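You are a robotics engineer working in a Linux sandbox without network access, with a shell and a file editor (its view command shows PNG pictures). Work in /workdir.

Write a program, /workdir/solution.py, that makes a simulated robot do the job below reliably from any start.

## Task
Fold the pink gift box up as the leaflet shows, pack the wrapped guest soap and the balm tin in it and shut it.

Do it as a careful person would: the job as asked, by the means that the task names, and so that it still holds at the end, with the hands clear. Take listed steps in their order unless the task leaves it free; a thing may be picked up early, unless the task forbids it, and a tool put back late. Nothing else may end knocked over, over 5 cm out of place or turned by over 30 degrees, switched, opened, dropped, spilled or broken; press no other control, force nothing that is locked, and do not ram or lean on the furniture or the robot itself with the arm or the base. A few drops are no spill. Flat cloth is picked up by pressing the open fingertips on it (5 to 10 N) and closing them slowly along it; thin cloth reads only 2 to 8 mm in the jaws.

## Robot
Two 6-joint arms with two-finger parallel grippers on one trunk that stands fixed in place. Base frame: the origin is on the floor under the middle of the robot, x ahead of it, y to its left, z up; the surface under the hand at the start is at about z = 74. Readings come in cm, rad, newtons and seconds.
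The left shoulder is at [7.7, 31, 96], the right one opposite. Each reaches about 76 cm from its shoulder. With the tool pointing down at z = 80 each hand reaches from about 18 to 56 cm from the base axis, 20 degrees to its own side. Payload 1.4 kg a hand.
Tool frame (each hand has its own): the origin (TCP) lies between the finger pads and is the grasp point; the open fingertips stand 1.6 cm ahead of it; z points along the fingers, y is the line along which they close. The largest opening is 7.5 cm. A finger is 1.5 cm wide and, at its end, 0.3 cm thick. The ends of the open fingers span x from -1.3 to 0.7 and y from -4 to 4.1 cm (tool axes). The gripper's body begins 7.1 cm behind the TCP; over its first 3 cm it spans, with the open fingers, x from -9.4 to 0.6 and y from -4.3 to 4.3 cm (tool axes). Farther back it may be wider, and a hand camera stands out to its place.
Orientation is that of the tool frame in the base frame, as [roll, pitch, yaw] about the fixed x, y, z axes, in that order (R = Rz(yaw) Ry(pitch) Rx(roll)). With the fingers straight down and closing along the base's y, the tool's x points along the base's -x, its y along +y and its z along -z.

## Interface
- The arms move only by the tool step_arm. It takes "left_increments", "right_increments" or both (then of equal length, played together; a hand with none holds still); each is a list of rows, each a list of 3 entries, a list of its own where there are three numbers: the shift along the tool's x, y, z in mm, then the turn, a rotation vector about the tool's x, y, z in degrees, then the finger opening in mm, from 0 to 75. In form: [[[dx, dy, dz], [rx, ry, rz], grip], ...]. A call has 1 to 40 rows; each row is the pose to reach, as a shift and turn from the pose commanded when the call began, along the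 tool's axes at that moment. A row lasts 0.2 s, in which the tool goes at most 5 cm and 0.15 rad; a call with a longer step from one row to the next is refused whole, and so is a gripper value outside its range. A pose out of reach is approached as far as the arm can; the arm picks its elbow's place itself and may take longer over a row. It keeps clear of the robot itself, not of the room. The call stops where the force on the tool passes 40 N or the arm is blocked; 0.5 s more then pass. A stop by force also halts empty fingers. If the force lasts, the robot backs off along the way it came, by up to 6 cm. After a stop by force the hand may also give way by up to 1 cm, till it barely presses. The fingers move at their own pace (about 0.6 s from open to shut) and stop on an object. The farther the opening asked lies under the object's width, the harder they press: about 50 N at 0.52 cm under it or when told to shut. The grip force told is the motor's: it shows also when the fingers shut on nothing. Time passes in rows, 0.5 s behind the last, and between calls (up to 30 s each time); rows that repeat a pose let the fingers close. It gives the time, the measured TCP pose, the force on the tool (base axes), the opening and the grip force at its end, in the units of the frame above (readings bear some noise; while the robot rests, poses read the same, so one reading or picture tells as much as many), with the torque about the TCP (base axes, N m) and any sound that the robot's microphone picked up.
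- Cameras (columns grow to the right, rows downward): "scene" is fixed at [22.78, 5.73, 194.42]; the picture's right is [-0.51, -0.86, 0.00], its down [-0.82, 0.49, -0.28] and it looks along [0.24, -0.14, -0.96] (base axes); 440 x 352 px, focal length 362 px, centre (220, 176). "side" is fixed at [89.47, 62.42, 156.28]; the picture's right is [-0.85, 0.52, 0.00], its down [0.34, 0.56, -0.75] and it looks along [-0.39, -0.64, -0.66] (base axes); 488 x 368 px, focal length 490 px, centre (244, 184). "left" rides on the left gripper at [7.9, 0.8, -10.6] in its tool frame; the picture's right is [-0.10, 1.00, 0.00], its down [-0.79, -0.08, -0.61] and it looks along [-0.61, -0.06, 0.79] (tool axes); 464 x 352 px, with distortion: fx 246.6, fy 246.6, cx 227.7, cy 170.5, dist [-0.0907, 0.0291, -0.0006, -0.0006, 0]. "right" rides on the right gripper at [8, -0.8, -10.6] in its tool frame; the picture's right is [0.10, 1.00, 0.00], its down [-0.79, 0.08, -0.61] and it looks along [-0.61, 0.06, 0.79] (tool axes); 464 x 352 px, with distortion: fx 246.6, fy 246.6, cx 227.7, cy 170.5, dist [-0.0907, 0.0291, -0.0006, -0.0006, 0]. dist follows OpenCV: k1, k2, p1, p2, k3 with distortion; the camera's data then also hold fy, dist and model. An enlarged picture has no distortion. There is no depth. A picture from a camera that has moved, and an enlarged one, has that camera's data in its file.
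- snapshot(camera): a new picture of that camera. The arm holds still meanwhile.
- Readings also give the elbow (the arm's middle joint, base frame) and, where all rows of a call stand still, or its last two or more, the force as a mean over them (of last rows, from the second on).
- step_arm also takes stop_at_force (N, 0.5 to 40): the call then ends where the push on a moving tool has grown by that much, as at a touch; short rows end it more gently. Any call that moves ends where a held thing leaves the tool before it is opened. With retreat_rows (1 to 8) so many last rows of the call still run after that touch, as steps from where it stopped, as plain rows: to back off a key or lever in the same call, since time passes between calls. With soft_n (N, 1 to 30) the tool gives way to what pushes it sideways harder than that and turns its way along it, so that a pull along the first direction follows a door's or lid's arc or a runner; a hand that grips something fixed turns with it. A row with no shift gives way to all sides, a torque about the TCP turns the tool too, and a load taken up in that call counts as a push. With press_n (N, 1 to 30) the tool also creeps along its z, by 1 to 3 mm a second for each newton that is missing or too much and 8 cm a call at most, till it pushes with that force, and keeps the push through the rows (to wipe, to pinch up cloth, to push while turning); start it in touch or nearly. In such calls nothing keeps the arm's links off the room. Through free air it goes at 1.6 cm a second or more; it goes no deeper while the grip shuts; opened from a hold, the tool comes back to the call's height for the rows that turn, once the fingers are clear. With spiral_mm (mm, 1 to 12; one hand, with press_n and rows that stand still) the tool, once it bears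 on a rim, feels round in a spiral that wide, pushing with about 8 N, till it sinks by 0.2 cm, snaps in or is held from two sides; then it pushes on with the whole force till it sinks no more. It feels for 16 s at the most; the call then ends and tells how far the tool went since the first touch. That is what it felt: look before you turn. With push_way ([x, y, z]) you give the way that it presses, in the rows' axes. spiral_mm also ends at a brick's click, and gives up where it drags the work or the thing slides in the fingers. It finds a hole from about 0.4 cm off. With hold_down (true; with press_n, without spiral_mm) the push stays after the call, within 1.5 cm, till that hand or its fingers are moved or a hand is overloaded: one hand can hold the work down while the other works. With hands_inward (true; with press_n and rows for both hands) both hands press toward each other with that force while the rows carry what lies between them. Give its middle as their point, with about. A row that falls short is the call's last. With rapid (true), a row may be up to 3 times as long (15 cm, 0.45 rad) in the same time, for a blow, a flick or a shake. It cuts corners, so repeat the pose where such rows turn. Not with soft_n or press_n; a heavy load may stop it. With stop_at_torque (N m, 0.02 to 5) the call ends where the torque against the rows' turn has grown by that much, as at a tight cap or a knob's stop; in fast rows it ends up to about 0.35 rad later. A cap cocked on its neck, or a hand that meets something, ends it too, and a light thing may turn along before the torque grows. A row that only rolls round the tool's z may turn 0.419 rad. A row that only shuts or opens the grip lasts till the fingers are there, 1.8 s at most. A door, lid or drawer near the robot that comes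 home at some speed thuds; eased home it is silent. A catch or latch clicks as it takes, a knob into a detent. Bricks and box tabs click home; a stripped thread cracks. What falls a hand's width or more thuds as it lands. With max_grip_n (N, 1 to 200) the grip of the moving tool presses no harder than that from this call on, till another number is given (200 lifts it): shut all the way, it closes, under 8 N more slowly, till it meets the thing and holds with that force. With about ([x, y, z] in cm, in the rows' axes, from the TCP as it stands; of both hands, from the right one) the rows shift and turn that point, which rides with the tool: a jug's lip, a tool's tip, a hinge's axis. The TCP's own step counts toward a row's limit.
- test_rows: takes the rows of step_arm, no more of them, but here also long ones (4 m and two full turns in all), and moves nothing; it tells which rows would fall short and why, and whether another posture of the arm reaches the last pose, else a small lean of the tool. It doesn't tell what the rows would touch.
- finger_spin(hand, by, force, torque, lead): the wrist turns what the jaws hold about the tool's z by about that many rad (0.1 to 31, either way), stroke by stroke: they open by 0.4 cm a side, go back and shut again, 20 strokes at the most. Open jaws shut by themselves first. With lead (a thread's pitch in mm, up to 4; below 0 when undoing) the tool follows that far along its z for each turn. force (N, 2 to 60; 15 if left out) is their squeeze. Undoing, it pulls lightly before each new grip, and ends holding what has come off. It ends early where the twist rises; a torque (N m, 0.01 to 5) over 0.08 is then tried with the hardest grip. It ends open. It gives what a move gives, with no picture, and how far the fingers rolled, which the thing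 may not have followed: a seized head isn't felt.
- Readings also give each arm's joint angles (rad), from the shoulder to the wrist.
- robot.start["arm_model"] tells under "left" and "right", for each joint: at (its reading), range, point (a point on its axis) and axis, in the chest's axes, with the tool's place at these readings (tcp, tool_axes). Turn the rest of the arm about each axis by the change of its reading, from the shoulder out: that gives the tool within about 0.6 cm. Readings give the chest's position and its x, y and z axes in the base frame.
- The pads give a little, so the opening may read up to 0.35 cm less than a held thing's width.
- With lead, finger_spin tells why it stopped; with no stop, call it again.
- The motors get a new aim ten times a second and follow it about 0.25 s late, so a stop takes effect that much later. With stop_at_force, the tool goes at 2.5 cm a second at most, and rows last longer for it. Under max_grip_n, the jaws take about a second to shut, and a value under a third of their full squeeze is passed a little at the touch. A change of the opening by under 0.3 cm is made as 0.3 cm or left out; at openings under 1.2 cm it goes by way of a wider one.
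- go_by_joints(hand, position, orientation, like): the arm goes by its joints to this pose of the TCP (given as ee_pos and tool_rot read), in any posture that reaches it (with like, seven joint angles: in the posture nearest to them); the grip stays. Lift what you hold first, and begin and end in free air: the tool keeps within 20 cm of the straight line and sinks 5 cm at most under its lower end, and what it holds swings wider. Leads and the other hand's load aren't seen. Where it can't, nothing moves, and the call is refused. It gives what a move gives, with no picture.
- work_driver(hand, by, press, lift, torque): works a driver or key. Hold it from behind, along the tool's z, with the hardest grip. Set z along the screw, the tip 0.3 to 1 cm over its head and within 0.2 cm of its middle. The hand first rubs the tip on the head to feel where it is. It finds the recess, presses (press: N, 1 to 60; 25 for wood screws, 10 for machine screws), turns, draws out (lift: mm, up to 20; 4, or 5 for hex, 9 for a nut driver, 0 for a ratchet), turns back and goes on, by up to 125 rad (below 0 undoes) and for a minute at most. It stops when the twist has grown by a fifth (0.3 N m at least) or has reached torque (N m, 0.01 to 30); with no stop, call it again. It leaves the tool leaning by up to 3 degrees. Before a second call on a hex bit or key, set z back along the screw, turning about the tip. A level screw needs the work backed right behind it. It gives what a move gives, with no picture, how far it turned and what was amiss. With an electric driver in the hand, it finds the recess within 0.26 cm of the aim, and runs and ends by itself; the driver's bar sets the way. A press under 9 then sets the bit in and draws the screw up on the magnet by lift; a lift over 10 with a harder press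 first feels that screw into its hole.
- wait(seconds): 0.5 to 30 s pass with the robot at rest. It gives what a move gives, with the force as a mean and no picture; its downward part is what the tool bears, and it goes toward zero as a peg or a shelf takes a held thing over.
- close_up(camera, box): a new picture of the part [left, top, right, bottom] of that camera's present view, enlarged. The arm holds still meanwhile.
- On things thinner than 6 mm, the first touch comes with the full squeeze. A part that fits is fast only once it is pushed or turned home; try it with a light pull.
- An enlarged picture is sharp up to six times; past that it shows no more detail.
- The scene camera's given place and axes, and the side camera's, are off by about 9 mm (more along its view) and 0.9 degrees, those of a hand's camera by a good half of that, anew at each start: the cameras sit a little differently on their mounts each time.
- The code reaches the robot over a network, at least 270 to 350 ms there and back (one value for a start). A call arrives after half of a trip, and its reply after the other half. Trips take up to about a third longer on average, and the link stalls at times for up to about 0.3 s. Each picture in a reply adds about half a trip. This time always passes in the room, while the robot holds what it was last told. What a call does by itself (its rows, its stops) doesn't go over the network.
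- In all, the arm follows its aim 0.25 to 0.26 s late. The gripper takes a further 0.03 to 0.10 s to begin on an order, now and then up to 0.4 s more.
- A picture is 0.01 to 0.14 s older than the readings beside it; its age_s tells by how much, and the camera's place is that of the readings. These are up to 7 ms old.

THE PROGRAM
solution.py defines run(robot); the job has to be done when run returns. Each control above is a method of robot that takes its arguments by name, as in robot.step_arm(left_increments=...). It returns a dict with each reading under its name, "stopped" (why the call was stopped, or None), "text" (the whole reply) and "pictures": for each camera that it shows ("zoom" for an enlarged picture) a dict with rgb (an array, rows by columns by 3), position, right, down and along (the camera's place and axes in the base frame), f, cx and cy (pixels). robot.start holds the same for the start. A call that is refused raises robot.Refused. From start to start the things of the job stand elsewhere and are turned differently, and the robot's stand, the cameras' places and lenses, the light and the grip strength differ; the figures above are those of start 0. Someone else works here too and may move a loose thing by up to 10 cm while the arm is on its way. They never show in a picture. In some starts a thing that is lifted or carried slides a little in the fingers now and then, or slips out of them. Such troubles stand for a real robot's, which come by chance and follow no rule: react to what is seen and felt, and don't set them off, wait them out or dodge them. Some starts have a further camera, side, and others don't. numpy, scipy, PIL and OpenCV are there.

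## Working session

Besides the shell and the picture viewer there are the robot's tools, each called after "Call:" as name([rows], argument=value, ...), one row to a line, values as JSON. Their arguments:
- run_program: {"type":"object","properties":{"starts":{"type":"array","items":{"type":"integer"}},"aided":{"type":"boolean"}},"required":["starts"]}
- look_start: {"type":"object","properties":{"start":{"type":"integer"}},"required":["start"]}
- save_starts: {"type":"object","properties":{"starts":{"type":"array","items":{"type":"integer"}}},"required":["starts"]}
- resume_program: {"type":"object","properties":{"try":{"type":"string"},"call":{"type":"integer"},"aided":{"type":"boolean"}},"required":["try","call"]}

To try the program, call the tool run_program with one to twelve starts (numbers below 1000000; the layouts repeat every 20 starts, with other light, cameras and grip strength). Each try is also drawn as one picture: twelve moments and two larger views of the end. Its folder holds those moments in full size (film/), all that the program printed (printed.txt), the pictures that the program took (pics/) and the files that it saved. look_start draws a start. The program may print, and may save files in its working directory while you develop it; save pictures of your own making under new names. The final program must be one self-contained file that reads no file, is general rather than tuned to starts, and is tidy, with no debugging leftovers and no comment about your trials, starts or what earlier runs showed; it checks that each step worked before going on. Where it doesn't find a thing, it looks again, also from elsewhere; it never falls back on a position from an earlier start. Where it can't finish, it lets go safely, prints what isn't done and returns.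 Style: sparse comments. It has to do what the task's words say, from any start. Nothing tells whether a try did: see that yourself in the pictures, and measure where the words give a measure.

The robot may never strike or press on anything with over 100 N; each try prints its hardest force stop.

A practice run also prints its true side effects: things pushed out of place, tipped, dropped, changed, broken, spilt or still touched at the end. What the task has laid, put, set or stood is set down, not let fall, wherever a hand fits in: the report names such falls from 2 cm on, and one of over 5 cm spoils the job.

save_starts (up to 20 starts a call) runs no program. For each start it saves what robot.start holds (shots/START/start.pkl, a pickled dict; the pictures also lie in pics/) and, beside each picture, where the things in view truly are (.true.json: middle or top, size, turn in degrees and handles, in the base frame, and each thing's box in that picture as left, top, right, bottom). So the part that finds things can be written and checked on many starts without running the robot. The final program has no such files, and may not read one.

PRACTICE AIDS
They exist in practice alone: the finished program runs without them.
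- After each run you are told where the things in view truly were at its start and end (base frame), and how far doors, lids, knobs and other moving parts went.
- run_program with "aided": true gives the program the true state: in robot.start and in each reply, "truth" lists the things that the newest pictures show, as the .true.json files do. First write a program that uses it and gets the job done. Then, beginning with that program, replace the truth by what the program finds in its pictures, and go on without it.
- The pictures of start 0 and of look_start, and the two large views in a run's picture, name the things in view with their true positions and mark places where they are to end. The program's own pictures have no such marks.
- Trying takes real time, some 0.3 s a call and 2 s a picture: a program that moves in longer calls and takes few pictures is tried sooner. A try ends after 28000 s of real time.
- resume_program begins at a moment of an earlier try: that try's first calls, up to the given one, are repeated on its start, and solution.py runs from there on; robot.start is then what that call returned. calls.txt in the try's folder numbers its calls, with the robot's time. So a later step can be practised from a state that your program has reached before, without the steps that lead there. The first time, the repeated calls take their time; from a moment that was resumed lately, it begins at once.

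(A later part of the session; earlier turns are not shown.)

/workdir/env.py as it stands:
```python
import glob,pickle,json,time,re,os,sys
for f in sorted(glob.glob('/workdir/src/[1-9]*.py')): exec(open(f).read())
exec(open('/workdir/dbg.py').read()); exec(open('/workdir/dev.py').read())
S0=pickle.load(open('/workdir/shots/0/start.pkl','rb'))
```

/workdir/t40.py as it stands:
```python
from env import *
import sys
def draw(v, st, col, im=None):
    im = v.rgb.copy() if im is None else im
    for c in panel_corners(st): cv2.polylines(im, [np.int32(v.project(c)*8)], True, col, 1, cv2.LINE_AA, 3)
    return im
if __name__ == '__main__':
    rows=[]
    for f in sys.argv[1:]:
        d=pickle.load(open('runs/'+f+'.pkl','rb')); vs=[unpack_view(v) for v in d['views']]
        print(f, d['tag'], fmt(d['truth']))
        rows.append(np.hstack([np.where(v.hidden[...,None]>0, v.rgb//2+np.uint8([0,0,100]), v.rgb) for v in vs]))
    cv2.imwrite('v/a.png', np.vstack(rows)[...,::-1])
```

```bash
cd /workdir && ./lg.py '086:5' - 330 && ./lg.py '086:12' - 330
```

```text
== 086_start5
cal x=32.6 y=-14.8 yaw=-32.0 gauge [0.3 0.11 0 0 0 0.01] n 49 raise_wall back drag [41 -15 -100]  => x=36.8 y=-19.9 yaw=-63.3 [n63]
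drag [41 -15 -100]  => x=38.5 y=-14.9 yaw=-91.3 [n79]
r1.0/0.5 ~99>44 lag1.0  => back=44 lid=4 [n122]
crease_wall back r1.3/0.9 ~138>138 lag0.4 143 lag0.5 ~147/4>148/-8 lag0.7 ~154>90 lag1.1  => back=90 lid=-8 tuck=-1 beL=-26 beR=-26 y=-13.0 [n168]
raise_wall front r0.3/-0.0 ~96>48 lag0.9  => front=48 back=77 [n208]
crease_wall front drag [39 -16 -62]  => y=-15.0 yaw=-69.1 [n224]
r0.8/1.0 ~137>137 lag1.1 142 lag0.5 ~146>86 lag0.8  => front=86 feL=-7 feR=-7 x=39.5 y=-17.7 yaw=-72.0 [n257]
fold_ear front earL carry [38 -21 0]  => x=38.6 y=-20.6 yaw=-1.0 [n273]
r1.1/0.8 ~164>86 lag1.0  => front=75 feL=86 [n301]
fold_ear back earL carry [36 -21 0]  => front=86 x=37.0 y=-21.0 [n319]
r0.8/0.5 ~172>95 lag0.9  => front=84 back=76 beL=92 [n349]
fold_ear front earR r0.9/0.8 ~172>90 lag0.5  => front=72 feR=90 [n375]
fold_ear back earR carry [34 -24 0]  => front=86 x=34.6 y=-23.7 [n391]
r0.8/0.1 ~172>100 lag0.6  => back=66 beR=90 [n421]
raise_side outerL r1.1/0.6 ~91>45 lag0.8 err463 tL-16  => oL=45 tL=6 [n463]
roll_side innerL carry [36 -15 0]  => front=86 x=36.3 y=-15.6 [n479]
r0.7/0.3 ~45/6/1>44/6/1 lag0.7 ~90/79/89>90/79/89 lag1.4  => front=89 back=91 feL=90 beL=90 oL=90 tL=69 iL=109 [n526]
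lock_side topL  => [n543]
pinch_side innerL  => tL=76 iL=104 [n561]
lock_side topL [567]>> heard: click, click  => tL=89 iL=91 [n577]
raise_side outerR r0.6/0.6 ~90>45 lag1.0  => oR=45 tR=7 [n619]
roll_side innerR r0.8/0.8 ~90/82/84>90/82/84 lag1.0 [645]>> heard: click, click  => oR=90 tR=80 iR=99 [n655]
lock_side topR  => tR=91 iR=88 [n670]
pack tin spot [-0.1 0.1] spot [-0.1 0.1] MOVED [0.9 -0.1 0.1] err [0.6 0 0.1] spot [-0.1 0.3]  => lid=-9 x=37.0 [n702]
pack soap spot [-0.2 -0.1] spot [-0.1 0.1] spot [0.1 0.1]  => [n735]
fold_wing wingL r1.2/1.0 ~137>76 lag1.1  => wL=72 [n763]
fold_wing wingL r0.9/1.2 ~172>96 lag0.8  => wL=91 [n788]
fold_wing wingR r0.7/0.5 ~133>72 lag1.0 err816 UNCLEAR err822 UNCLEAR err828 UNCLEAR err834 UNCLEAR => 
== 086_start12
cal x=24.1 y=-5.1 yaw=-31.3 gauge [0.13 0.3 0 0 0 -0] n 41 raise_wall back drag [35 -6 -88]  => x=33.8 y=-19.0 yaw=-62.8 [n55]
drag [35 -6 -88]  => y=-7.9 yaw=-88.8 [n69]
r0.5/0.9 ~101>44 lag1.1  => back=44 [n111]
crease_wall back r1.2/0.8 ~136>136 lag0.7 142 lag0.7 ~146/0>146/-8 lag0.4 ~154>90 lag1.1  => back=90 lid=-7 tuck=-1 beL=-25 beR=-25 y=-7.1 [n157]
raise_wall front drag [39 -10 -62] !! back off  => [n171]
raise_wall front drag [39 -10 -62] !! back off  => [n184]
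raise_wall front drag [39 -10 -62] !! back off  => [n197]
raise_wall front drag [39 -10 -62] !! back off  => [n209]
raise_wall front => 
```

```bash
cd /workdir && ./lg.py '086:17' - 330 && ./lg.py '086:4' - 330
```

```text
== 086_start17
cal x=25.7 y=-22.5 yaw=36.3 gauge [-2.14 -0.18 0 0 0 0] n 45 raise_wall back drag [37 -12 -100]  => x=27.9 y=-26.5 yaw=-7.7 [n60]
drag [37 -12 -100]  => x=30.6 y=-25.7 yaw=-52.0 [n74]
drag [37 -12 -100]  => x=34.1 y=-13.2 yaw=-92.1 [n89]
drag [37 -12 -100]  => x=35.4 y=-12.0 yaw=-101.3 [n103]
drag [37 -12 -100]  => x=36.8 yaw=-98.7 [n118]
r0.8/0.9 ~100>44 lag1.2  => back=44 [n160]
crease_wall back r1.0/0.6 ~136>136 lag0.5 141 lag0.5 ~144/0>144/-6 lag0.6 ~150>87 lag0.8  => back=87 lid=-6 tuck=-1 beL=-16 beR=-16 y=-10.3 [n205]
raise_wall front r0.3/-0.0 ~96>47 lag0.9  => front=47 back=85 yaw=-102.2 [n244]
crease_wall front r0.7/0.6 [248]>> right hand OOR: row 10 (row 10: meets the robot's body; short by 0.7 cm and 0.017 rad) !! back off [249]>> right hand OOR: row 2 (row 2: meets the robot's body; short by 1.0 cm and 0.0 rad) [253]>> right hand OOR: row 2 (row 2: meets the robot's body; short by 0.5 cm and 0.017 rad)  => x=36.5 [n262]
crease_wall front r0.9/0.5 ~135>135 lag0.7 142 lag0.8 ~145>85 lag0.9  => front=85 back=82 feL=-6 feR=-6 y=-11.3 [n297]
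fold_ear front earL carry [38 -21 0] err313 front-8  => back=75 x=37.8 y=-20.7 yaw=-0.6 [n313]
r0.8/0.7 ~168>88 lag0.9  => front=70 feL=87 [n343]
fold_ear back earL r0.9/0.1 ~172>91 lag1.4  => back=67 beL=91 beR=-13 [n373]
fold_ear front earR r0.9/0.6 ~172>90 lag0.8  => front=68 feR=90 [n403]
fold_ear back earR carry [40 -15 -12]  => front=86 back=70 x=40.3 y=-15.5 yaw=-12.2 [n419]
r0.9/0.1 ~172>93 lag0.9  => back=63 beR=91 [n449]
raise_side outerL r1.0/0.6 ~90>45 lag0.7  => oL=45 beR=89 [n491]
roll_side innerL carry [42 -18 12]  => back=68 x=42.0 y=-17.9 yaw=12.0 [n507]
r0.2/0.8 ~44/1/1>44/1/1 lag0.6 ~90/85/81>90/85/81 lag2.1 [541]>> heard: click, click  => front=89 back=88 feL=90 oL=90 tL=81 iL=99 [n554]
lock_side topL  => lid=-7 tL=95 iL=85 feR=70 beR=72 x=39.5 y=-26.9 yaw=5.4 [n576]
raise_side outerR carry [40 -15 0]  => x=40.1 y=-15.9 yaw=-0.2 [n591]
r0.6/0.5 ~90>43 lag1.1  => front=88 feR=90 beR=90 oR=42 tR=12 [n630]
roll_side innerR r0.9/0.8 ~90/82/85>90/82/85 lag1.1 [652]>> heard: click, click  => oR=90 tR=82 iR=98 [n662]
lock_side topR  => tR=91 iR=88 [n677]
pack tin spot [-0.1 -0] spot [-0.1 0.1] spot [-0.1 -0.1]  => [n708]
pack soap spot [-0.2 -0.2] spot [-0.1 -0] spot [0.1 -0]  => [n740]
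fold_wing wingL r1.4/0.8 ~42>13 lag1.9  => wL=13 [n771]
fold_wing wingL r1.1/0.7 ~172>94 lag1.0  => wL=90 [n799]
fold_wing wingR r0.7/0.5 ~172>94 lag0.6  => lid=-6 wR=89 [n829]
lower_lid lid r0.7/0.7 ~84/4>46/2 lag0.5  => back=91 lid=46 tuck=2 [n856]
crease_tuck tuck r0.6/1.3 ~78/80>48/54 lag0.8  => back=89 lid=48 tuck=54 [n886]
tuck_in tuck r0.7/1.9 ~64/117>92/88 lag3.0 err917 tuck+14  => lid=92 tuck=88 [n917]
 => 
== 086_start4
cal x=32.8 y=-17.0 yaw=-2.2 gauge [0.43 0.01 0 0 0 0.01] n 49 raise_wall back drag [41 -15 -100]  => x=36.1 y=-21.8 yaw=-46.4 [n64]
drag [41 -15 -100]  => x=37.0 y=-21.3 yaw=-67.6 [n78]
drag [41 -15 -100]  => x=38.9 y=-15.6 yaw=-95.2 [n93]
r1.0/0.5 ~98>43 lag0.6  => back=43 lid=5 [n136]
crease_wall back r1.2/0.8 ~138>138 lag0.7 143 lag0.5 ~147/5>148/-9 lag0.6 ~156>91 lag1.4  => back=91 lid=-8 tuck=-1 beL=-28 beR=-28 y=-14.3 [n182]
raise_wall front drag [41 -13 -62]  => back=84 x=40.5 y=-13.4 yaw=-62.2 [n197]
r0.6/-0.0 ~95>47 lag2.1  => front=47 [n238]
crease_wall front r1.2/1.1 ~136>136 lag1.2 141 lag1.0 ~144>85 lag1.1  => front=85 feL=-5 feR=-5 x=41.7 y=-16.1 yaw=-66.3 [n271]
fold_ear front earL carry [38 -21 0]  => x=38.4 y=-20.8 yaw=-0.7 [n287]
r1.0/1.1 ~161>85 lag0.9  => front=74 feL=84 [n316]
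fold_ear back earL carry [36 -21 0]  => front=85 x=37.1 y=-21.1 [n334]
r0.5/0.4 ~172>91 lag1.1  => back=78 beL=91 [n365]
fold_ear front earR r0.9/0.9 ~170>88 lag0.7  => front=72 feR=88 [n394]
fold_ear back earR carry [36 -21 0]  => front=85 x=36.6 [n410]
r0.5/0.2 ~172>101 lag0.9  => back=66 beR=90 [n441]
raise_side outerL r1.5/0.6 ~91>45 lag0.8  => oL=45 [n482]
roll_side innerL carry [36 -15 0]  => back=68 x=35.8 y=-15.7 [n500]
r0.5/0.3 ~43/1/1>43/1/1 lag0.8 ~89/98/64>89/98/64 [528]>> stopped in row 2 (left hand): the held thing left the tool 89/77/94 lag1.6 [532]>> heard: click, click  => front=90 back=91 feL=90 oL=90 tL=81 iL=99 [n542]
lock_side topL  => tL=90 iL=90 [n558]
raise_side outerR r0.7/0.6 ~90>45 lag1.1  => oR=45 tR=7 [n600]
roll_side innerR r0.6/0.7 ~90/77/92>90/77/92 lag1.2 [621]>> heard: click, click  => oR=90 tR=80 iR=99 [n633]
lock_side topR  => tR=92 iR=88 [n649]
pack tin spot [0.2 0.2] spot [0.1 -0.1] MOVED [0.6 0 0.3] err [0.7 -0.1 1] MOVED [1.6 -0.3 5.6] err [1.2 0 1.8] spot [0 0]  => back=89 lid=-10 x=37.1 yaw=2.5 [n682]
pack soap spot [0.3 0.2] spot [0.1 -0.1] [699]>> stopped in row 9 (left hand): the held thing left the tool !! back off  => [n711]
pack soap spot [0.2 0.2] spot [0 -1.3] spot [0 -1.2] [730]>> stopped in row 6 (left hand): the held thing left the tool !! back off  => [n742]
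pack soap spot [0.2 0.1] spot [0 0.2] [758]>> stopped in row 5 (left hand): the held thing left the tool !! back off  => [n769]
pack soap spot [0.3 -0] spot [0.3 -0.9] spot [0.2 -0.2]  => [n801]
fold_wing wingL r1.0/1.2 ~171>95 lag1.2  => wL=89 [n829]
fold_wing wingR r0.6/0.6 ~171>97 lag0.9  => wR=89 [n857]
lower_lid lid r0.7/0.6 ~76/22>43/8 lag0.9  => back=91 lid=43 tuck=8 [n885]
crease_tuck tuck r0.8/1.3 ~77/75>46/52 lag1.3  => lid=46 tuck=52 [n916]
tuck_in tuck r0.8/1.6 ~62/122>78/99 lag1.6 err947 x+0.4  => lid=78 tuck=99 [n947]
press_lid lid ~78/99>77/100 lag2.1  => [n963]
press_lid lid ~78/100>77/100 lag2.0  => [n980]
press_lid lid ~77/100>77/100 lag2.1 err996 wR+17  => [n996]
press_lid lid ~77/100>76/100 lag2.1 err1013 wR+19  => [n1013]
press_lid lid => 
```

```bash
cd /workdir && cat t42.py; ls runs/086_start5/obs*; cat src/60_moves.py
```

```text
from t41 import *
rows=[]
for f in sys.argv[1:]:
    a,b=f.split('/'); a=a.replace('_','_start'); d,vs,st,tr=one(f'runs/{a}/obs_{b}.pkl',True)
    sc=lambda s:[round(float(x.score(s)[0])) for x in tr.sights]
    print(f,d['tag'],'\n est',diff(st,{},5),sc(st),'\n tru',diff(d['truth'],{},5),sc(d['truth']))
    rows.append(np.hstack([draw(v,st,(0,255,0)) for v in vs]))
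cv2.imwrite('v/a.png', np.vstack(rows)[...,::-1])
runs/086_start5/obs_0463.pkl
runs/086_start5/obs_0816.pkl
runs/086_start5/obs_0822.pkl
runs/086_start5/obs_0828.pkl
runs/086_start5/obs_0834.pkl
# ---------------------------------------------------------------- the moves that fold a crease

MOMENT = {'front': 29, 'back': 29, 'lid': 26, 'tuck': 25, 'ear': 11, 'wing': 17, 'outer': 20, 'top': 18, 'inner': 18}


def moment(name):
    """The moment in N cm that keeps a crease folding."""
    return MOMENT[name.split()[-1].rstrip('LR')]


def rest_after(angle):
    """Where a crease comes to rest that has been folded this far."""
    return np.interp(angle, (15, 26, 45, 110, 126, 142, 153, 180), (0, 6, 18, 53, 63, 79, 92, 120))


def on_panel(state, name, u, v):
    """Axes on a panel's outer face, with z pointing through the card."""
    return panel_frames(state)[NAMES.index(name)] @ shift(u, v, -CARD / 2)


def poke(state, name, uv, force=0.0, off=0.0, down=0.0):
    """A way that puts the shut fingertips on a panel's outer face, or so far off it; down bends the push downward."""
    T = on_panel(state, name, *uv)
    point, push = apply(T, (0, 0, -0.3 - off)), T[:3, 2] - down * UP
    return Way(any_turn(point), [state], 0, [(force * push / (push @ T[:3, 2]), point)])


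def reloading(now, angle):
    """The share of the full moment that it takes to bring a crease from its rest to this angle."""
    return min(1, 0.1 + (angle - now) / (15 + 0.75 * abs(now)))


def push_ways(state, name, spots, angles, sway):
    """Pushes a standing flap through the given angles and lets it come back; the panel that bears it sways along."""
    parent, pivot, axis, _ = PANELS[name]
    now, top = state[name], angles[-1]
    rest = rest_after(top)

    def way(angle, load=0.0, off=0.0):
        u, v = (np.interp(angle, (0, 75), values) for values in zip(*spots))
        lever = abs(axis[0] * (v - pivot[1]) - axis[1] * (u - pivot[0]))
        folds = {**state, name: angle, parent: state[parent] + sway * load * np.interp(angle, (70, 135), (1, -0.2))}
        way = poke(folds, name, (u, v), load * moment(name) / lever, off)
        if parent == 'back':
            way.states += [{**folds, 'lid': state['lid'] + 2 * (wall - folds[parent])} for wall in (state[parent], 93)]
        return way

    ways = [way(now, off=1.2), way(now)] + [way(a, reloading(now, a)) for a in angles if a > now + 5]
    return ways + [way(rest + t * (top - rest), t) for t in (0.6, 0.25, 0)] + [way(rest, off=1.5)]


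def ear_ways(state, name):
    k, angles = 1 if name[-1] == 'L' else -1, [0, 25, 50, 75, 100, 120, 140]
    if 'front' in name:
        return push_ways(state, name, [(-7.2, 12.7 * k), (-7.5, 12.3 * k)], angles + [163], 0)
    return push_ways(state, name, [(8.4, 12.3 * k), (7.5, 12.3 * k)], angles + [158, 175], 91 - state['back'])


def wing_ways(state, k):
    angles = [25, 50, 75, 100, 120, 140, 158, 174]
    return push_ways(state, 'wing' + SIDES[k], [(17.1, 12.0 * k)] * 2, angles, max(4, 5 - state['lid']))


def wall_ways(state, name, v):
    """Pushes a raised wall over, presses it nearly flat on the floor and lets it come back."""
    now, back = state[name], name == 'back'

    def way(angle, torque=0.0, off=0.0):
        lever = np.interp(angle, (100, 130), (6.3, 7.2) if back else (4.8, 5.9))
        return poke({**state, name: angle}, name, ((5.65 + lever) * (1 if back else -1), v), torque / lever, off,
                    np.interp(angle, (125, 141), (0, 0.8)))

    over = [way(now, off=1.2), way(now)]
    over += [way(a, 0.9 * reloading(now, a) * moment(name)) for a in (60, 75, 90, 105, 118, 130) if a > now + 5]
    flat = [way(150, 100), way(156, 140), way(158, 165), way(150, 70)] if back else [way(148, 80), way(150, 100), way(146, 55)]
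    return over + [way(141, 55)], flat + [way(138, 20), way(120, 9), way(100, 2), way(88), way(88, off=1.5)]


EDGES = {'front': ('front', (-12.45, 0), 180, 6.8, {}),
         'back': ('tuck', (29.4, 0), 0, 23.75, {'lid': 11, 'tuck': 4}),
         'outerL': ('innerL', (0, 23), 90, 14.2, {'topL': 7, 'innerL': 6}),
         'outerR': ('innerR', (0, -23), -90, 14.2, {'topR': 7, 'innerR': 6})}


def raise_ways(state, name, v=0.0, top=100.0):
    """Gets a finger under the edge of a flap that lies on the table, lifts the flap and lets it come back."""
    panel, uv, outward, lever, give = EDGES[name]
    uv, weight, state = np.add(uv, (0, v)), moment(name) / lever, {**state, **dict.fromkeys(give, 0.0)}
    level = (on_panel({**state, name: 0}, panel, *uv) @ pose(rz(outward)))[:3, :3]

    def way(angle, out, tilts, inward=0.0, up=0.0, leans=(0,), rise=0.0):
        load, grip = max(0, up / weight), np.interp(angle, (20, 45), (7.2, 3.2))
        folds = {**state, name: angle, **{key: load * a for key, a in give.items()}}
        E = on_panel(folds, panel, *uv) @ pose(rz(outward))
        point = apply(E, (out, 0, 0.05)) + rise * UP
        turns = [(flip, lean, tilt) for flip in (-1, 1) for lean in leans for tilt in np.atleast_1d(tilts)]
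        poses = [pose(level @ rx(lean) @ ry(tilt) @ rz(90 * flip) @ DOWN, point) @ shift(y=flip * grip / 2)
                 for flip, lean, tilt in turns]
        return Way(poses, [folds if angle > 10 else {**folds, name: -5}], grip,
                   [(E[:3, :3] @ (-inward, 0, up), point)], 20, [0.001 * (abs(lean) - tilt) for _, lean, tilt in turns])

    free, some, steep = range(-40, 41, 10), (-10, 0, 10), (55,) if name == 'front' else (46, 54)
    grab, slant = 3.0 + 0.85 * weight, 4.0
    seat = [way(0, 1.5, slant), way(0, 1.5, slant, 0, -2.5), way(0, 1, slant, 2, -2.5), way(0, -0.3, slant, grab, -2.5)]
    if state[name] > 10:
        ways = [way(0, 2.5, steep, leans=some, rise=2)] + [way(0, out, steep, push, -1.5, some) for out, push in ((2, 0), (-0.4, 2.5))]
    else:
        ways = [way(0, 1.5, slant, rise=2), *seat, way(0, -0.4, 22, grab, -2), way(0, -0.4, 40, grab, -2), way(0, -0.2, 40, 0, -1),
                way(0, 1.5, 36, rise=0.4), way(0, 1.5, 20, rise=0.4), *seat]
        ways += [way(0, -0.4, tilts, grab, -2, some) for tilts in (22, 38, steep)]
    ways += [way(4, -1.2, steep, grab + 0.4 * weight, weight / 2, some)]
    rest = rest_after(top)
    for a in np.arange(20, top + 1, 20):
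        ways.append(way(a, -1.8, steep if a < 30 else (38, 46, 54), 0.7 * weight * max(0, 1.3 - a / 60), weight, free))
    ways += [way((top + rest) / 2, -1.8, (38, 46, 54), 0, weight / 2, free),
             way(rest - 3, -1.8, (30, 38, 46, 54), leans=free), way(rest - 3, 1.5, (30, 38, 46, 54), leans=free)]
    ways[-1].states = ways[-2].states = [{**state, name: rest}]
    return ways


def hold_way(states, spots, force):
    """Presses the box down at one of the spots."""
    poses = np.concatenate([any_turn(apply(box_axes(states[0]), spot)) for spot in spots])
    return Way(poses, states, 0, [(-force * UP, None)])


def floor_spots(us, vs):
    return cuboid(us, vs, (CARD,))


def drag_ways(states, uv):
    """Slides the flat blank through these places with a fingertip pressed on it."""
    points = [apply(box_axes(state), (*uv, CARD)) for state in states]
    upright = TURNS[:, 2, 2] < -cos(40)

    def way(i, rise=0.0, force=0 * UP):
        poses = any_turn(points[i] + rise * UP)[upright]
        digging = np.maximum(0, poses[:, :2, 2] @ force[:2])
        return Way(poses, [states[i]], 0, [(force, None)], 12, digging + 0.2 * poses[:, 2, 2])

    ways = [way(0, 2), way(0), way(0, 0, -4 * UP)]
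    ways += [way(i, 0, 2.2 * d / (norm(d) + 0.1) - 4 * UP) for i, d in enumerate(np.diff(points, axis=0), 1)]
    return ways + [way(-1), way(-1, 3)]


def wall_grips(state, v, depth=2.0):
    """Hand poses that pinch the front wall from above."""
    T = on_panel(state, 'front', -12.45 + depth, v) @ shift(z=CARD / 2)
    return np.array([T @ pose(ry(90) @ rz(90) @ ry(lean) @ rz(spin)) for lean in range(-45, 46, 15) for spin in (0, 180)])


def off_wall(state):
    """The shift that draws the fingers up off the front wall."""
    return shift(*-3.6 * on_panel(state, 'front', 0, 0)[:3, 0])


def pinch_way(states, vs, force):
    """Holds the box down by its front wall and keeps that upright."""
    poses = np.concatenate([wall_grips({**states[0], 'front': 89.3}, v, 2.5) for v in vs])
    return Way(poses, [{**state, 'front': 89.3} for state in states], 2.5, [(-force * UP, None)])


def upright_ways(state, k):
    """Stands the back wall up by a push on the wing."""
    now = state['back']
    angles = [(now, 1.5), *((a, 0) for a in np.linspace(now, 99, 4)), (93, 0), (87, 0), (87, 1.5)]
    return [poke({**state, 'back': a}, 'wing' + SIDES[k], (18.0, 10.0 * k), 0, off) for a, off in angles]


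def roll_ways(state, k):
    """Rolls a raised side over its ears: one finger turns the inner wall down, the other backs the outer wall."""
    outer, top, inner = (name + SIDES[k] for name in ('outer', 'top', 'inner'))
    B = box_axes(state) @ pose(rz(90 * k))
    level, crease = B[:3, :3], apply(B, (8.82, 0, 0))

    def way(wall, fold, load=0.0, off=0.0):
        tilt = min(62, np.interp(fold, (10, 45, 70, 95, 115, 135, 150), (62, 55, 40, 25, 12, 4, 0)) + 90 - wall)
        folds = {**state, outer: wall, top: min(90, 0.8 * fold), inner: fold - min(90, 0.8 * fold)}
        T = on_panel(folds, inner, -0.8, k * np.interp(fold, (0, 90), (19.6, 20.6)))
        point, force, inward = apply(T, (0, 0, -off)), load * T[:3, 2], on_panel(folds, outer, 0, 0)[:3, 2]
        grip = min(7.0, ((point - crease) @ inward + 0.2 + off) / cos(tilt + wall - 90))
        grip = grip if fold > 30 else np.interp(wall, (45, 90), (1, 6.5))
        backing = max(0, 26 + np.cross(point - crease, force) @ level[:, 1]) / 6.5 * (fold > 60 and load > 0)
        poses = [pose(level @ ry(tilt) @ rx(lean) @ rz(90 * flip) @ DOWN, point) @ shift(y=-flip * grip / 2)
                 for flip in (-1, 1) for lean in k * np.arange(-40, 1, 8)]
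        return Way(poses, [folds if fold < 30 else {**state, outer: 0, top: 0, inner: 0}], grip,
                   [(force, point), (backing * inward, crease + 6.5 * np.cross(level[:, 1], inward))], 25)

    now, begun = state[outer], state[top] + state[inner]
    ways = [way(now, begun, 0, 1.8), way(now, begun), way((now + 90) / 2, begun + 1, 1), way(90, begun + 7, 2.5)]
    ways += [way(90, fold, 4.2) for fold in (45, 70, 95, 115, 135, 150, 162) if fold > begun + 15]
    return ways + [astride(state, k)]


def astride(state, k):
    """Puts the fingers to either side of a rolled wall."""
    B = box_axes(state) @ pose(rz(90 * k), (-0.8, 8.5 * k, 2.3))
    poses = [B @ pose(rx(lean) @ rz(90 * flip) @ DOWN) for flip in (-1, 1) for lean in k * np.arange(-40, 1, 8)]
    return Way(poses, [{**state, **{name + SIDES[k]: 90 for name in ('outer', 'top', 'inner')}}], 1.6, turn=8)


def strip_way(state, k):
    """Presses on the top of a rolled wall."""
    B = box_axes(state)
    poses = any_turn(apply(B, (-0.5, 8.3 * k, 7.25)))
    return Way(poses, [state], 0, [(-30 * UP, None)], extra=0.3 * (1 - abs(poses[:, :3, 0] @ B[:3, 1])))


def rim_spots(k):
    return cuboid((-2, 0, 2), (8.45 * k,), (7.1,))


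def brush(state, v, facing, force=0.0, slope=0.0, off=0.0, yields=20):
    """Sets the side of the shut fingers against the tuck's edge; it faces, and pushes, so many degrees downward."""
    B = box_axes(state)[:3, :3]
    ends, roots = cuboid((0.6, -0.6), (-0.3, 0.3), (0,)), cuboid((0.6, -3.8), (-1.6, 1.6), (-5,))
    normal, push = (B @ ry(a)[:, 0] for a in (facing, slope))
    point = on_panel(state, 'tuck', 29.4, v)[:3, 3] - off * normal
    marks, ridges = ((TURNS @ rows.T).transpose(0, 2, 1) for rows in (0.6 * ends + 0.4 * roots, roots - ends))
    first = np.arange(len(TURNS)), np.argmax(marks @ normal, 1)
    ridge = ridges[first] @ B
    miss = abs(np.degrees(np.arctan2(ridge[:, 0], ridge[:, 2])) - facing)
    good = (miss < 8) & (abs(ridge[:, 1]) < 0.7 * ridge[:, 2])
    poses = [pose(R, point - mark) for R, mark in zip(TURNS[good], marks[first][good])]
    return Way(poses, [{**state, 'tuck': state['tuck'] + yields}], 0, [(force * push, point)], 15, 0.01 * miss[good])


def lean_ways(state, v):
    """Bends the lid back while the back wall is held down, so that it will lean away from the side walls."""
    def way(lid, force=0.0, off=0.0):
        return brush({**state, 'back': 150, 'lid': lid, 'tuck': state['tuck'] - 2 * force}, v, -40, force, -60 - lid, off, -10)

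    now = state['lid']
    return [way(now, off=2), way(now), way(-10, 1.4), way(-20, 1.6), way(-28, 1.6), way(-14, 0.5), way(-6), way(-6, off=2)]


def tuck_ways(state, v):
    """Brings the tuck down on the front wall, bends it over that wall and folds it on while the lid comes back up."""
    def way(lid, tuck, *push, **off):
        return brush({**state, 'lid': lid, 'tuck': tuck, 'wingL': 90, 'wingR': 90}, v, *push, **off)

    lid, tuck = state['lid'], state.get('tuck', 0)
    ways = [way(lid, tuck, 35, off=1.5), way(lid, tuck, 35)]
    ways += [way(a, tuck + 3, 35, 2.5, 125 - a) for a in (60, 75, 86) if a > lid + 5]
    ways += [way(88, 18, 35, 6.2, 48), way(87, 36, 30, 6, 25), way(84, 56, 20, 5.3, 5), way(78, 76, 12, 4.6, 2),
             way(66, 89, 10, 4.4, 6), way(54, 94, 10, 4.4, 10), way(45, 102, 12, 4.4, 14)]
    return ways + [way(45, 85, 15, 2.2, 15), way(47, 60, 20), way(47, 50, 20, off=1.5)]


def tuck_in_ways(state, v, tilt=28):
    """One finger folds the creased tuck under the lid; the other presses the lid down till the box is shut."""
    level = box_axes(state)[:3, :3] @ rz(180)
    across = level @ ry(tilt) @ (-1, 0, 0)

    def way(lid, tuck, push=0.0, press=0.0, grip=None, off=0.0, holding=True):
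        folds = {**state, 'lid': lid, 'tuck': tuck, 'wingL': 90, 'wingR': 90}
        T, top = on_panel(folds, 'tuck', 27.3, v), on_panel(folds, 'lid', 20.3, v)
        low = apply(T, (0, 0, -0.15 - off)) if holding else apply(top, (0, 0, -0.1 - off)) - grip * across
        grip = grip or (top[:3, 3] - low) @ top[:3, 2] / (across @ top[:3, 2])
        poses = [pose(level @ ry(tilt) @ rx(lean) @ rz(90 * flip) @ DOWN, low + grip / 2 * across)
                 for flip in (-1, 1) for lean in range(-40, 41, 8)]
        return Way(poses, [folds], grip, [(push * T[:3, 2], low), (press * top[:3, 2], low + grip * across)], 12)

    lid, tuck = state['lid'], state['tuck']
    ways = [way(lid, tuck, grip=6, off=1.5), way(lid, tuck, grip=6), way(52, 72, 2.4, 0, 6), way(52, 88, 4.2, 0, 6),
            way(52, 102, 5.8, 0, 6), way(52, 114, 6.2, 0, 5.5), way(54, 115, 6.2, 1.5), way(60, 114, 6, 3), way(66, 111, 5, 4)]
    return ways + [way(lid, 95, 0, press, 7, off, False)
                   for lid, press, off in ((68, 4, 0), (80, 7, 0), (91, 10, 0), (93, 13, 0), (89, 1, 0), (88, 0, 2))]


def lid_ways(state):
    """Presses the lid home."""
    angles = [(state['lid'], 0, 1.5), (state['lid'], 0, 0), (76, 4, 0), (84, 6, 0), (92, 9, 0), (93, 12, 0), (90, 2, 0), (88, 0, 0), (88, 0, 2)]
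    return [poke({**state, 'lid': a, 'tuck': 95}, 'lid', (21.8, 0), force, off, 0.5) for a, force, off in angles]


def lower_ways(state, v):
    """Brings the lid down by its tuck, wings inside, so that it stays half shut."""
    def way(lid, force=0.0, off=0.0):
        return poke({**state, 'lid': lid, 'tuck': state.get('tuck', 0) + 2 * force, 'wingL': 90, 'wingR': 90},
                    'tuck', (28.1, v), force, off)

    now = state.get('lid', 0)
    ways = [way(now, off=1.5), way(now)] + [way(a, 1.8) for a in (15, 30, 45, 60, 75, 87) if a > now + 7]
    return ways + [way(70, 0.6), way(52), way(50, off=1.5)]


# ---------------------------------------------------------------- the gifts
# A gift's pose lies at the middle of its underside, with x along its length.

def gift_evidence(view):
    """A map that is 1 where a view shows neither table, wood, card nor cloth, and one that tells lilac from green."""
    colour, clear = shades(cv2.GaussianBlur(view.rgb, (0, 0), 0.8)), view.hidden == 0
    plain = clear & (abs(colour[..., 1] + 0.02) < 0.1) & (abs(colour[..., 2] + 0.08) < 0.15) & (colour[..., 0] > 4.4)
    light, red, blue = np.moveaxis(colour - np.median(colour[plain if plain.any() else clear], 0), -1, 0)
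    odd = np.clip(np.max([light - 0.12, blue - 0.06, -0.06 - red], 0) / 0.06, 0, 1)
    for blob in blobs(clear & (red - blue > 0.2) & (light > -1.2), 1500):
        odd = np.maximum(odd, filled_hull(blob))
    return (2 * odd * np.clip((0.22 + blue - red) / 0.14, 0, 1) * np.clip((light + 1.3) / 0.3, 0, 1) - 1) * clear, red + blue


class Gift:
    def __init__(self, name, size, berth, turns):
        self.name, self.size, self.berth, self.turns = name, np.array(size), np.array(berth), turns
        self.pose, self.round = None, size[0] == size[1]
        rim = [(cos(a), sin(a), 0) for a in range(0, 360, 15)] if self.round else [(1, 1, 0), (-1, 1, 0), (-1, -1, 0), (1, -1, 0)]
        self.outline = self.size * rim / 2

    def find(self, views, centre, reach, cell):
        """The pose near the centre at which the gift's top fits the views best, and how well, from 0 to 1."""
        axis, half = np.arange(-reach - 6, reach + 6, cell), int(7 / cell)
        top = np.r_[centre[:2], centre[2] + self.size[2]]
        points = top + cuboid(axis, axis, (0,)).reshape(len(axis), -1, 3)
        maps, best = [], (-np.inf, None)
        for view in views:
            evidence, tint = gift_evidence(view)
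            wrong = np.clip(((tint if self.round else -tint) - 0.15) / 0.15, 0, 1) * (evidence > 0)
            maps.append(sample(np.float32(evidence - wrong), view.project(points)) * view.shows(points))
        for yaw in range(0, 1 if self.round else 180, 4):
            outline, score = self.outline @ rz(yaw).T, 0
            for view, image in zip(views, maps):
                lean = (view.T[:3, 3] - top) * min(1.2, self.size[2] / (view.T[2, 3] - top[2]))
                face, whole = (cv2.fillConvexPoly(np.zeros((2 * half + 1,) * 2, np.float32),
                                                  cv2.convexHull(np.int32(16 * (shape[:, 1::-1] / cell + half))), 1, shift=4)
                               for shape in (0.96 * outline, np.r_[outline, outline + lean]))
                ring = cv2.dilate(whole, disc(int(0.8 / cell))) - whole
                score += cv2.filter2D(image, -1, face / face.sum() - ring / ring.sum(), borderType=cv2.BORDER_CONSTANT)
            _, top_score, _, (j, i) = cv2.minMaxLoc(score, np.uint8(norm(points - top, axis=-1) < reach))
            best = max(best, (top_score / 2 / len(views), pose(rz(yaw), points[i, j] - self.size[2] * UP)), key=lambda option: option[0])
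        return best

    def picks(self):
        """Hand poses that grip it where it lies, for each of the grips."""
        return np.array([self.pose @ pose(rz(turn)) for turn in self.turns])[None] @ GRIPS[:, None]

    def places(self, state):
        """Hand poses that hold it in its berth in the box, for each of the grips."""
        turns = range(0, 360, 90) if len(self.turns) == 2 else self.turns
        return np.array([box_axes(state) @ pose(rz(turn), (*self.berth, CARD)) for turn in turns])[None] @ GRIPS[:, None]


TILTS = cuboid(range(-36, 37, 6), (-10, -5, 0, 5, 10), (0,))
GRIPS = np.array([pose(rx(roll) @ ry(lean) @ DOWN, (0, 0, 0.4 + 0.6 * sin(abs(lean)) + 2.5 * sin(abs(roll))))
                  for lean, roll, _ in TILTS])
GRIP_COST = 0.3 * (TILTS[:, 0] / 36) ** 2 + 0.6 * (TILTS[:, 1] / 10) ** 2


def ferry(pick, place, state):
    """Hand poses that take a gift low over the table, over the box's wall and above its berth."""
    B = box_axes(state)
    start, end = (apply(inv(B), T[:3, 3]) for T in (pick, place))
    stops = [start, end]
    if start[0] > -6 and (abs(start[:2]) > (6, 9)).any():
        stops.insert(1, np.array([-1.5, 21 * np.sign(start[1]), 0]))
    points = np.concatenate([np.linspace(a, b, 7)[1:] for a, b in zip(stops, stops[1:])])
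    points = np.r_[[start], points]
    beside = norm(np.maximum(abs(points[:, :2]) - (5.8, 9), 0), axis=1)
    points[:, 2] = end[2] + np.interp(beside, (6, 11), (8.6, 3.6))
    turn = np.degrees(rvec(place[:3, :3] @ pick[:3, :3].T)[2])
    return np.array([pose(rz(turn * min(1, i / 6)) @ pick[:3, :3], p) for i, p in enumerate(apply(B, points))])
```

```bash
cd /workdir && export OMP_NUM_THREADS=1 OPENBLAS_NUM_THREADS=1 && cat t41.py && python t42.py 086_5/0816 086_5/0828
```

```text
from env import *
from t40 import draw
cv2.setNumThreads(1)
def free_of(d):
    t=d['seen']; free=list(NAMES[1:])
    for s in 'LR':
        if t['top'+s]>86 and t['outer'+s]>86 and t['inner'+s]>80: free=[n for n in free if not (n[-1]==s and 'wing' not in n) and n not in ('front','back')]
    return free
def one(f, show=False):
    d=pickle.load(open(f,'rb')); vs=[unpack_view(v) for v in d['views']]; t=time.time()
    tr=Tracker(vs,d['seen'],d['expected'],free_of(d)); st=tr.run(); t=time.time()-t
    err={k:st[k]-d['truth'][k] for k in st}
    for s in 'LR': err['top'+s]+=err['inner'+s]; err['inner'+s]=0
    if show: return d,vs,st,tr
    return f,d['tag'],err,d['truth'],t,tr.misfit(st),tr.slips
if __name__=='__main__':
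    from multiprocessing import Pool
    fs=sorted(sum((glob.glob('runs/'+p+'.pkl') for p in sys.argv[1].split(',')),[]))[::int(sys.argv[2]) if len(sys.argv)>2 else 1]
    res=Pool(2).map(one,fs); pickle.dump(res,open('res41.pkl','wb')); n=0
    for f,tag,err,tru,t,mis,sl in res:
        big={k:v for k,v in err.items() if abs(v)>(.3 if k in 'xy' else 1.2 if k=='yaw' else 4 if k in('front','back','lid') else 10)}
        if big:
            n+=1
            if n<40: print(f[5:-4].replace('start','').replace('obs_',''),tag[:16],'m%.2f'%mis,' '.join(f'{short(k)}{v:+.1f}' if k in PLACE else f'{short(k)}{v:+.0f}({tru[k]:.0f})' for k,v in big.items()))
    print(n,'of',len(res),'time %.1f'%np.mean([r[4] for r in res]),'misfit',np.percentile([r[5] for r in res],[50,90,100]))
    print('p80',' '.join(f'{short(k)}={np.percentile([abs(r[2][k]) for r in res],80):.2f}' for k in res[0][2]))
086_5/0816 fold_wing wingR 
 est front=89 back=90 lid=-11 feL=90 beL=90 wL=92 oL=90 tL=90 iL=90 feR=90 beR=90 wR=69 oR=90 tR=90 iR=90 x=37.2 y=-15.7 [5385, 5574, 4314] 
 tru front=89 back=89 lid=-10 feL=90 beL=90 wL=90 oL=90 tL=88 iL=91 feR=90 beR=90 wR=70 oR=90 tR=91 iR=89 x=37.1 y=-15.6 [5286, 5498, 4303]
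086_5/0828 fold_wing wingR 
 est front=89 back=90 lid=-11 feL=90 beL=90 wL=92 oL=90 tL=90 iL=90 feR=90 beR=90 wR=70 oR=90 tR=90 iR=90 x=37.2 y=-15.7 [5432, 5560, 4286] 
 tru front=89 back=89 lid=-10 feL=90 beL=90 wL=90 oL=90 tL=88 iL=91 feR=90 beR=90 wR=70 oR=90 tR=91 iR=89 x=37.1 y=-15.6 [5339, 5488, 4285]
```

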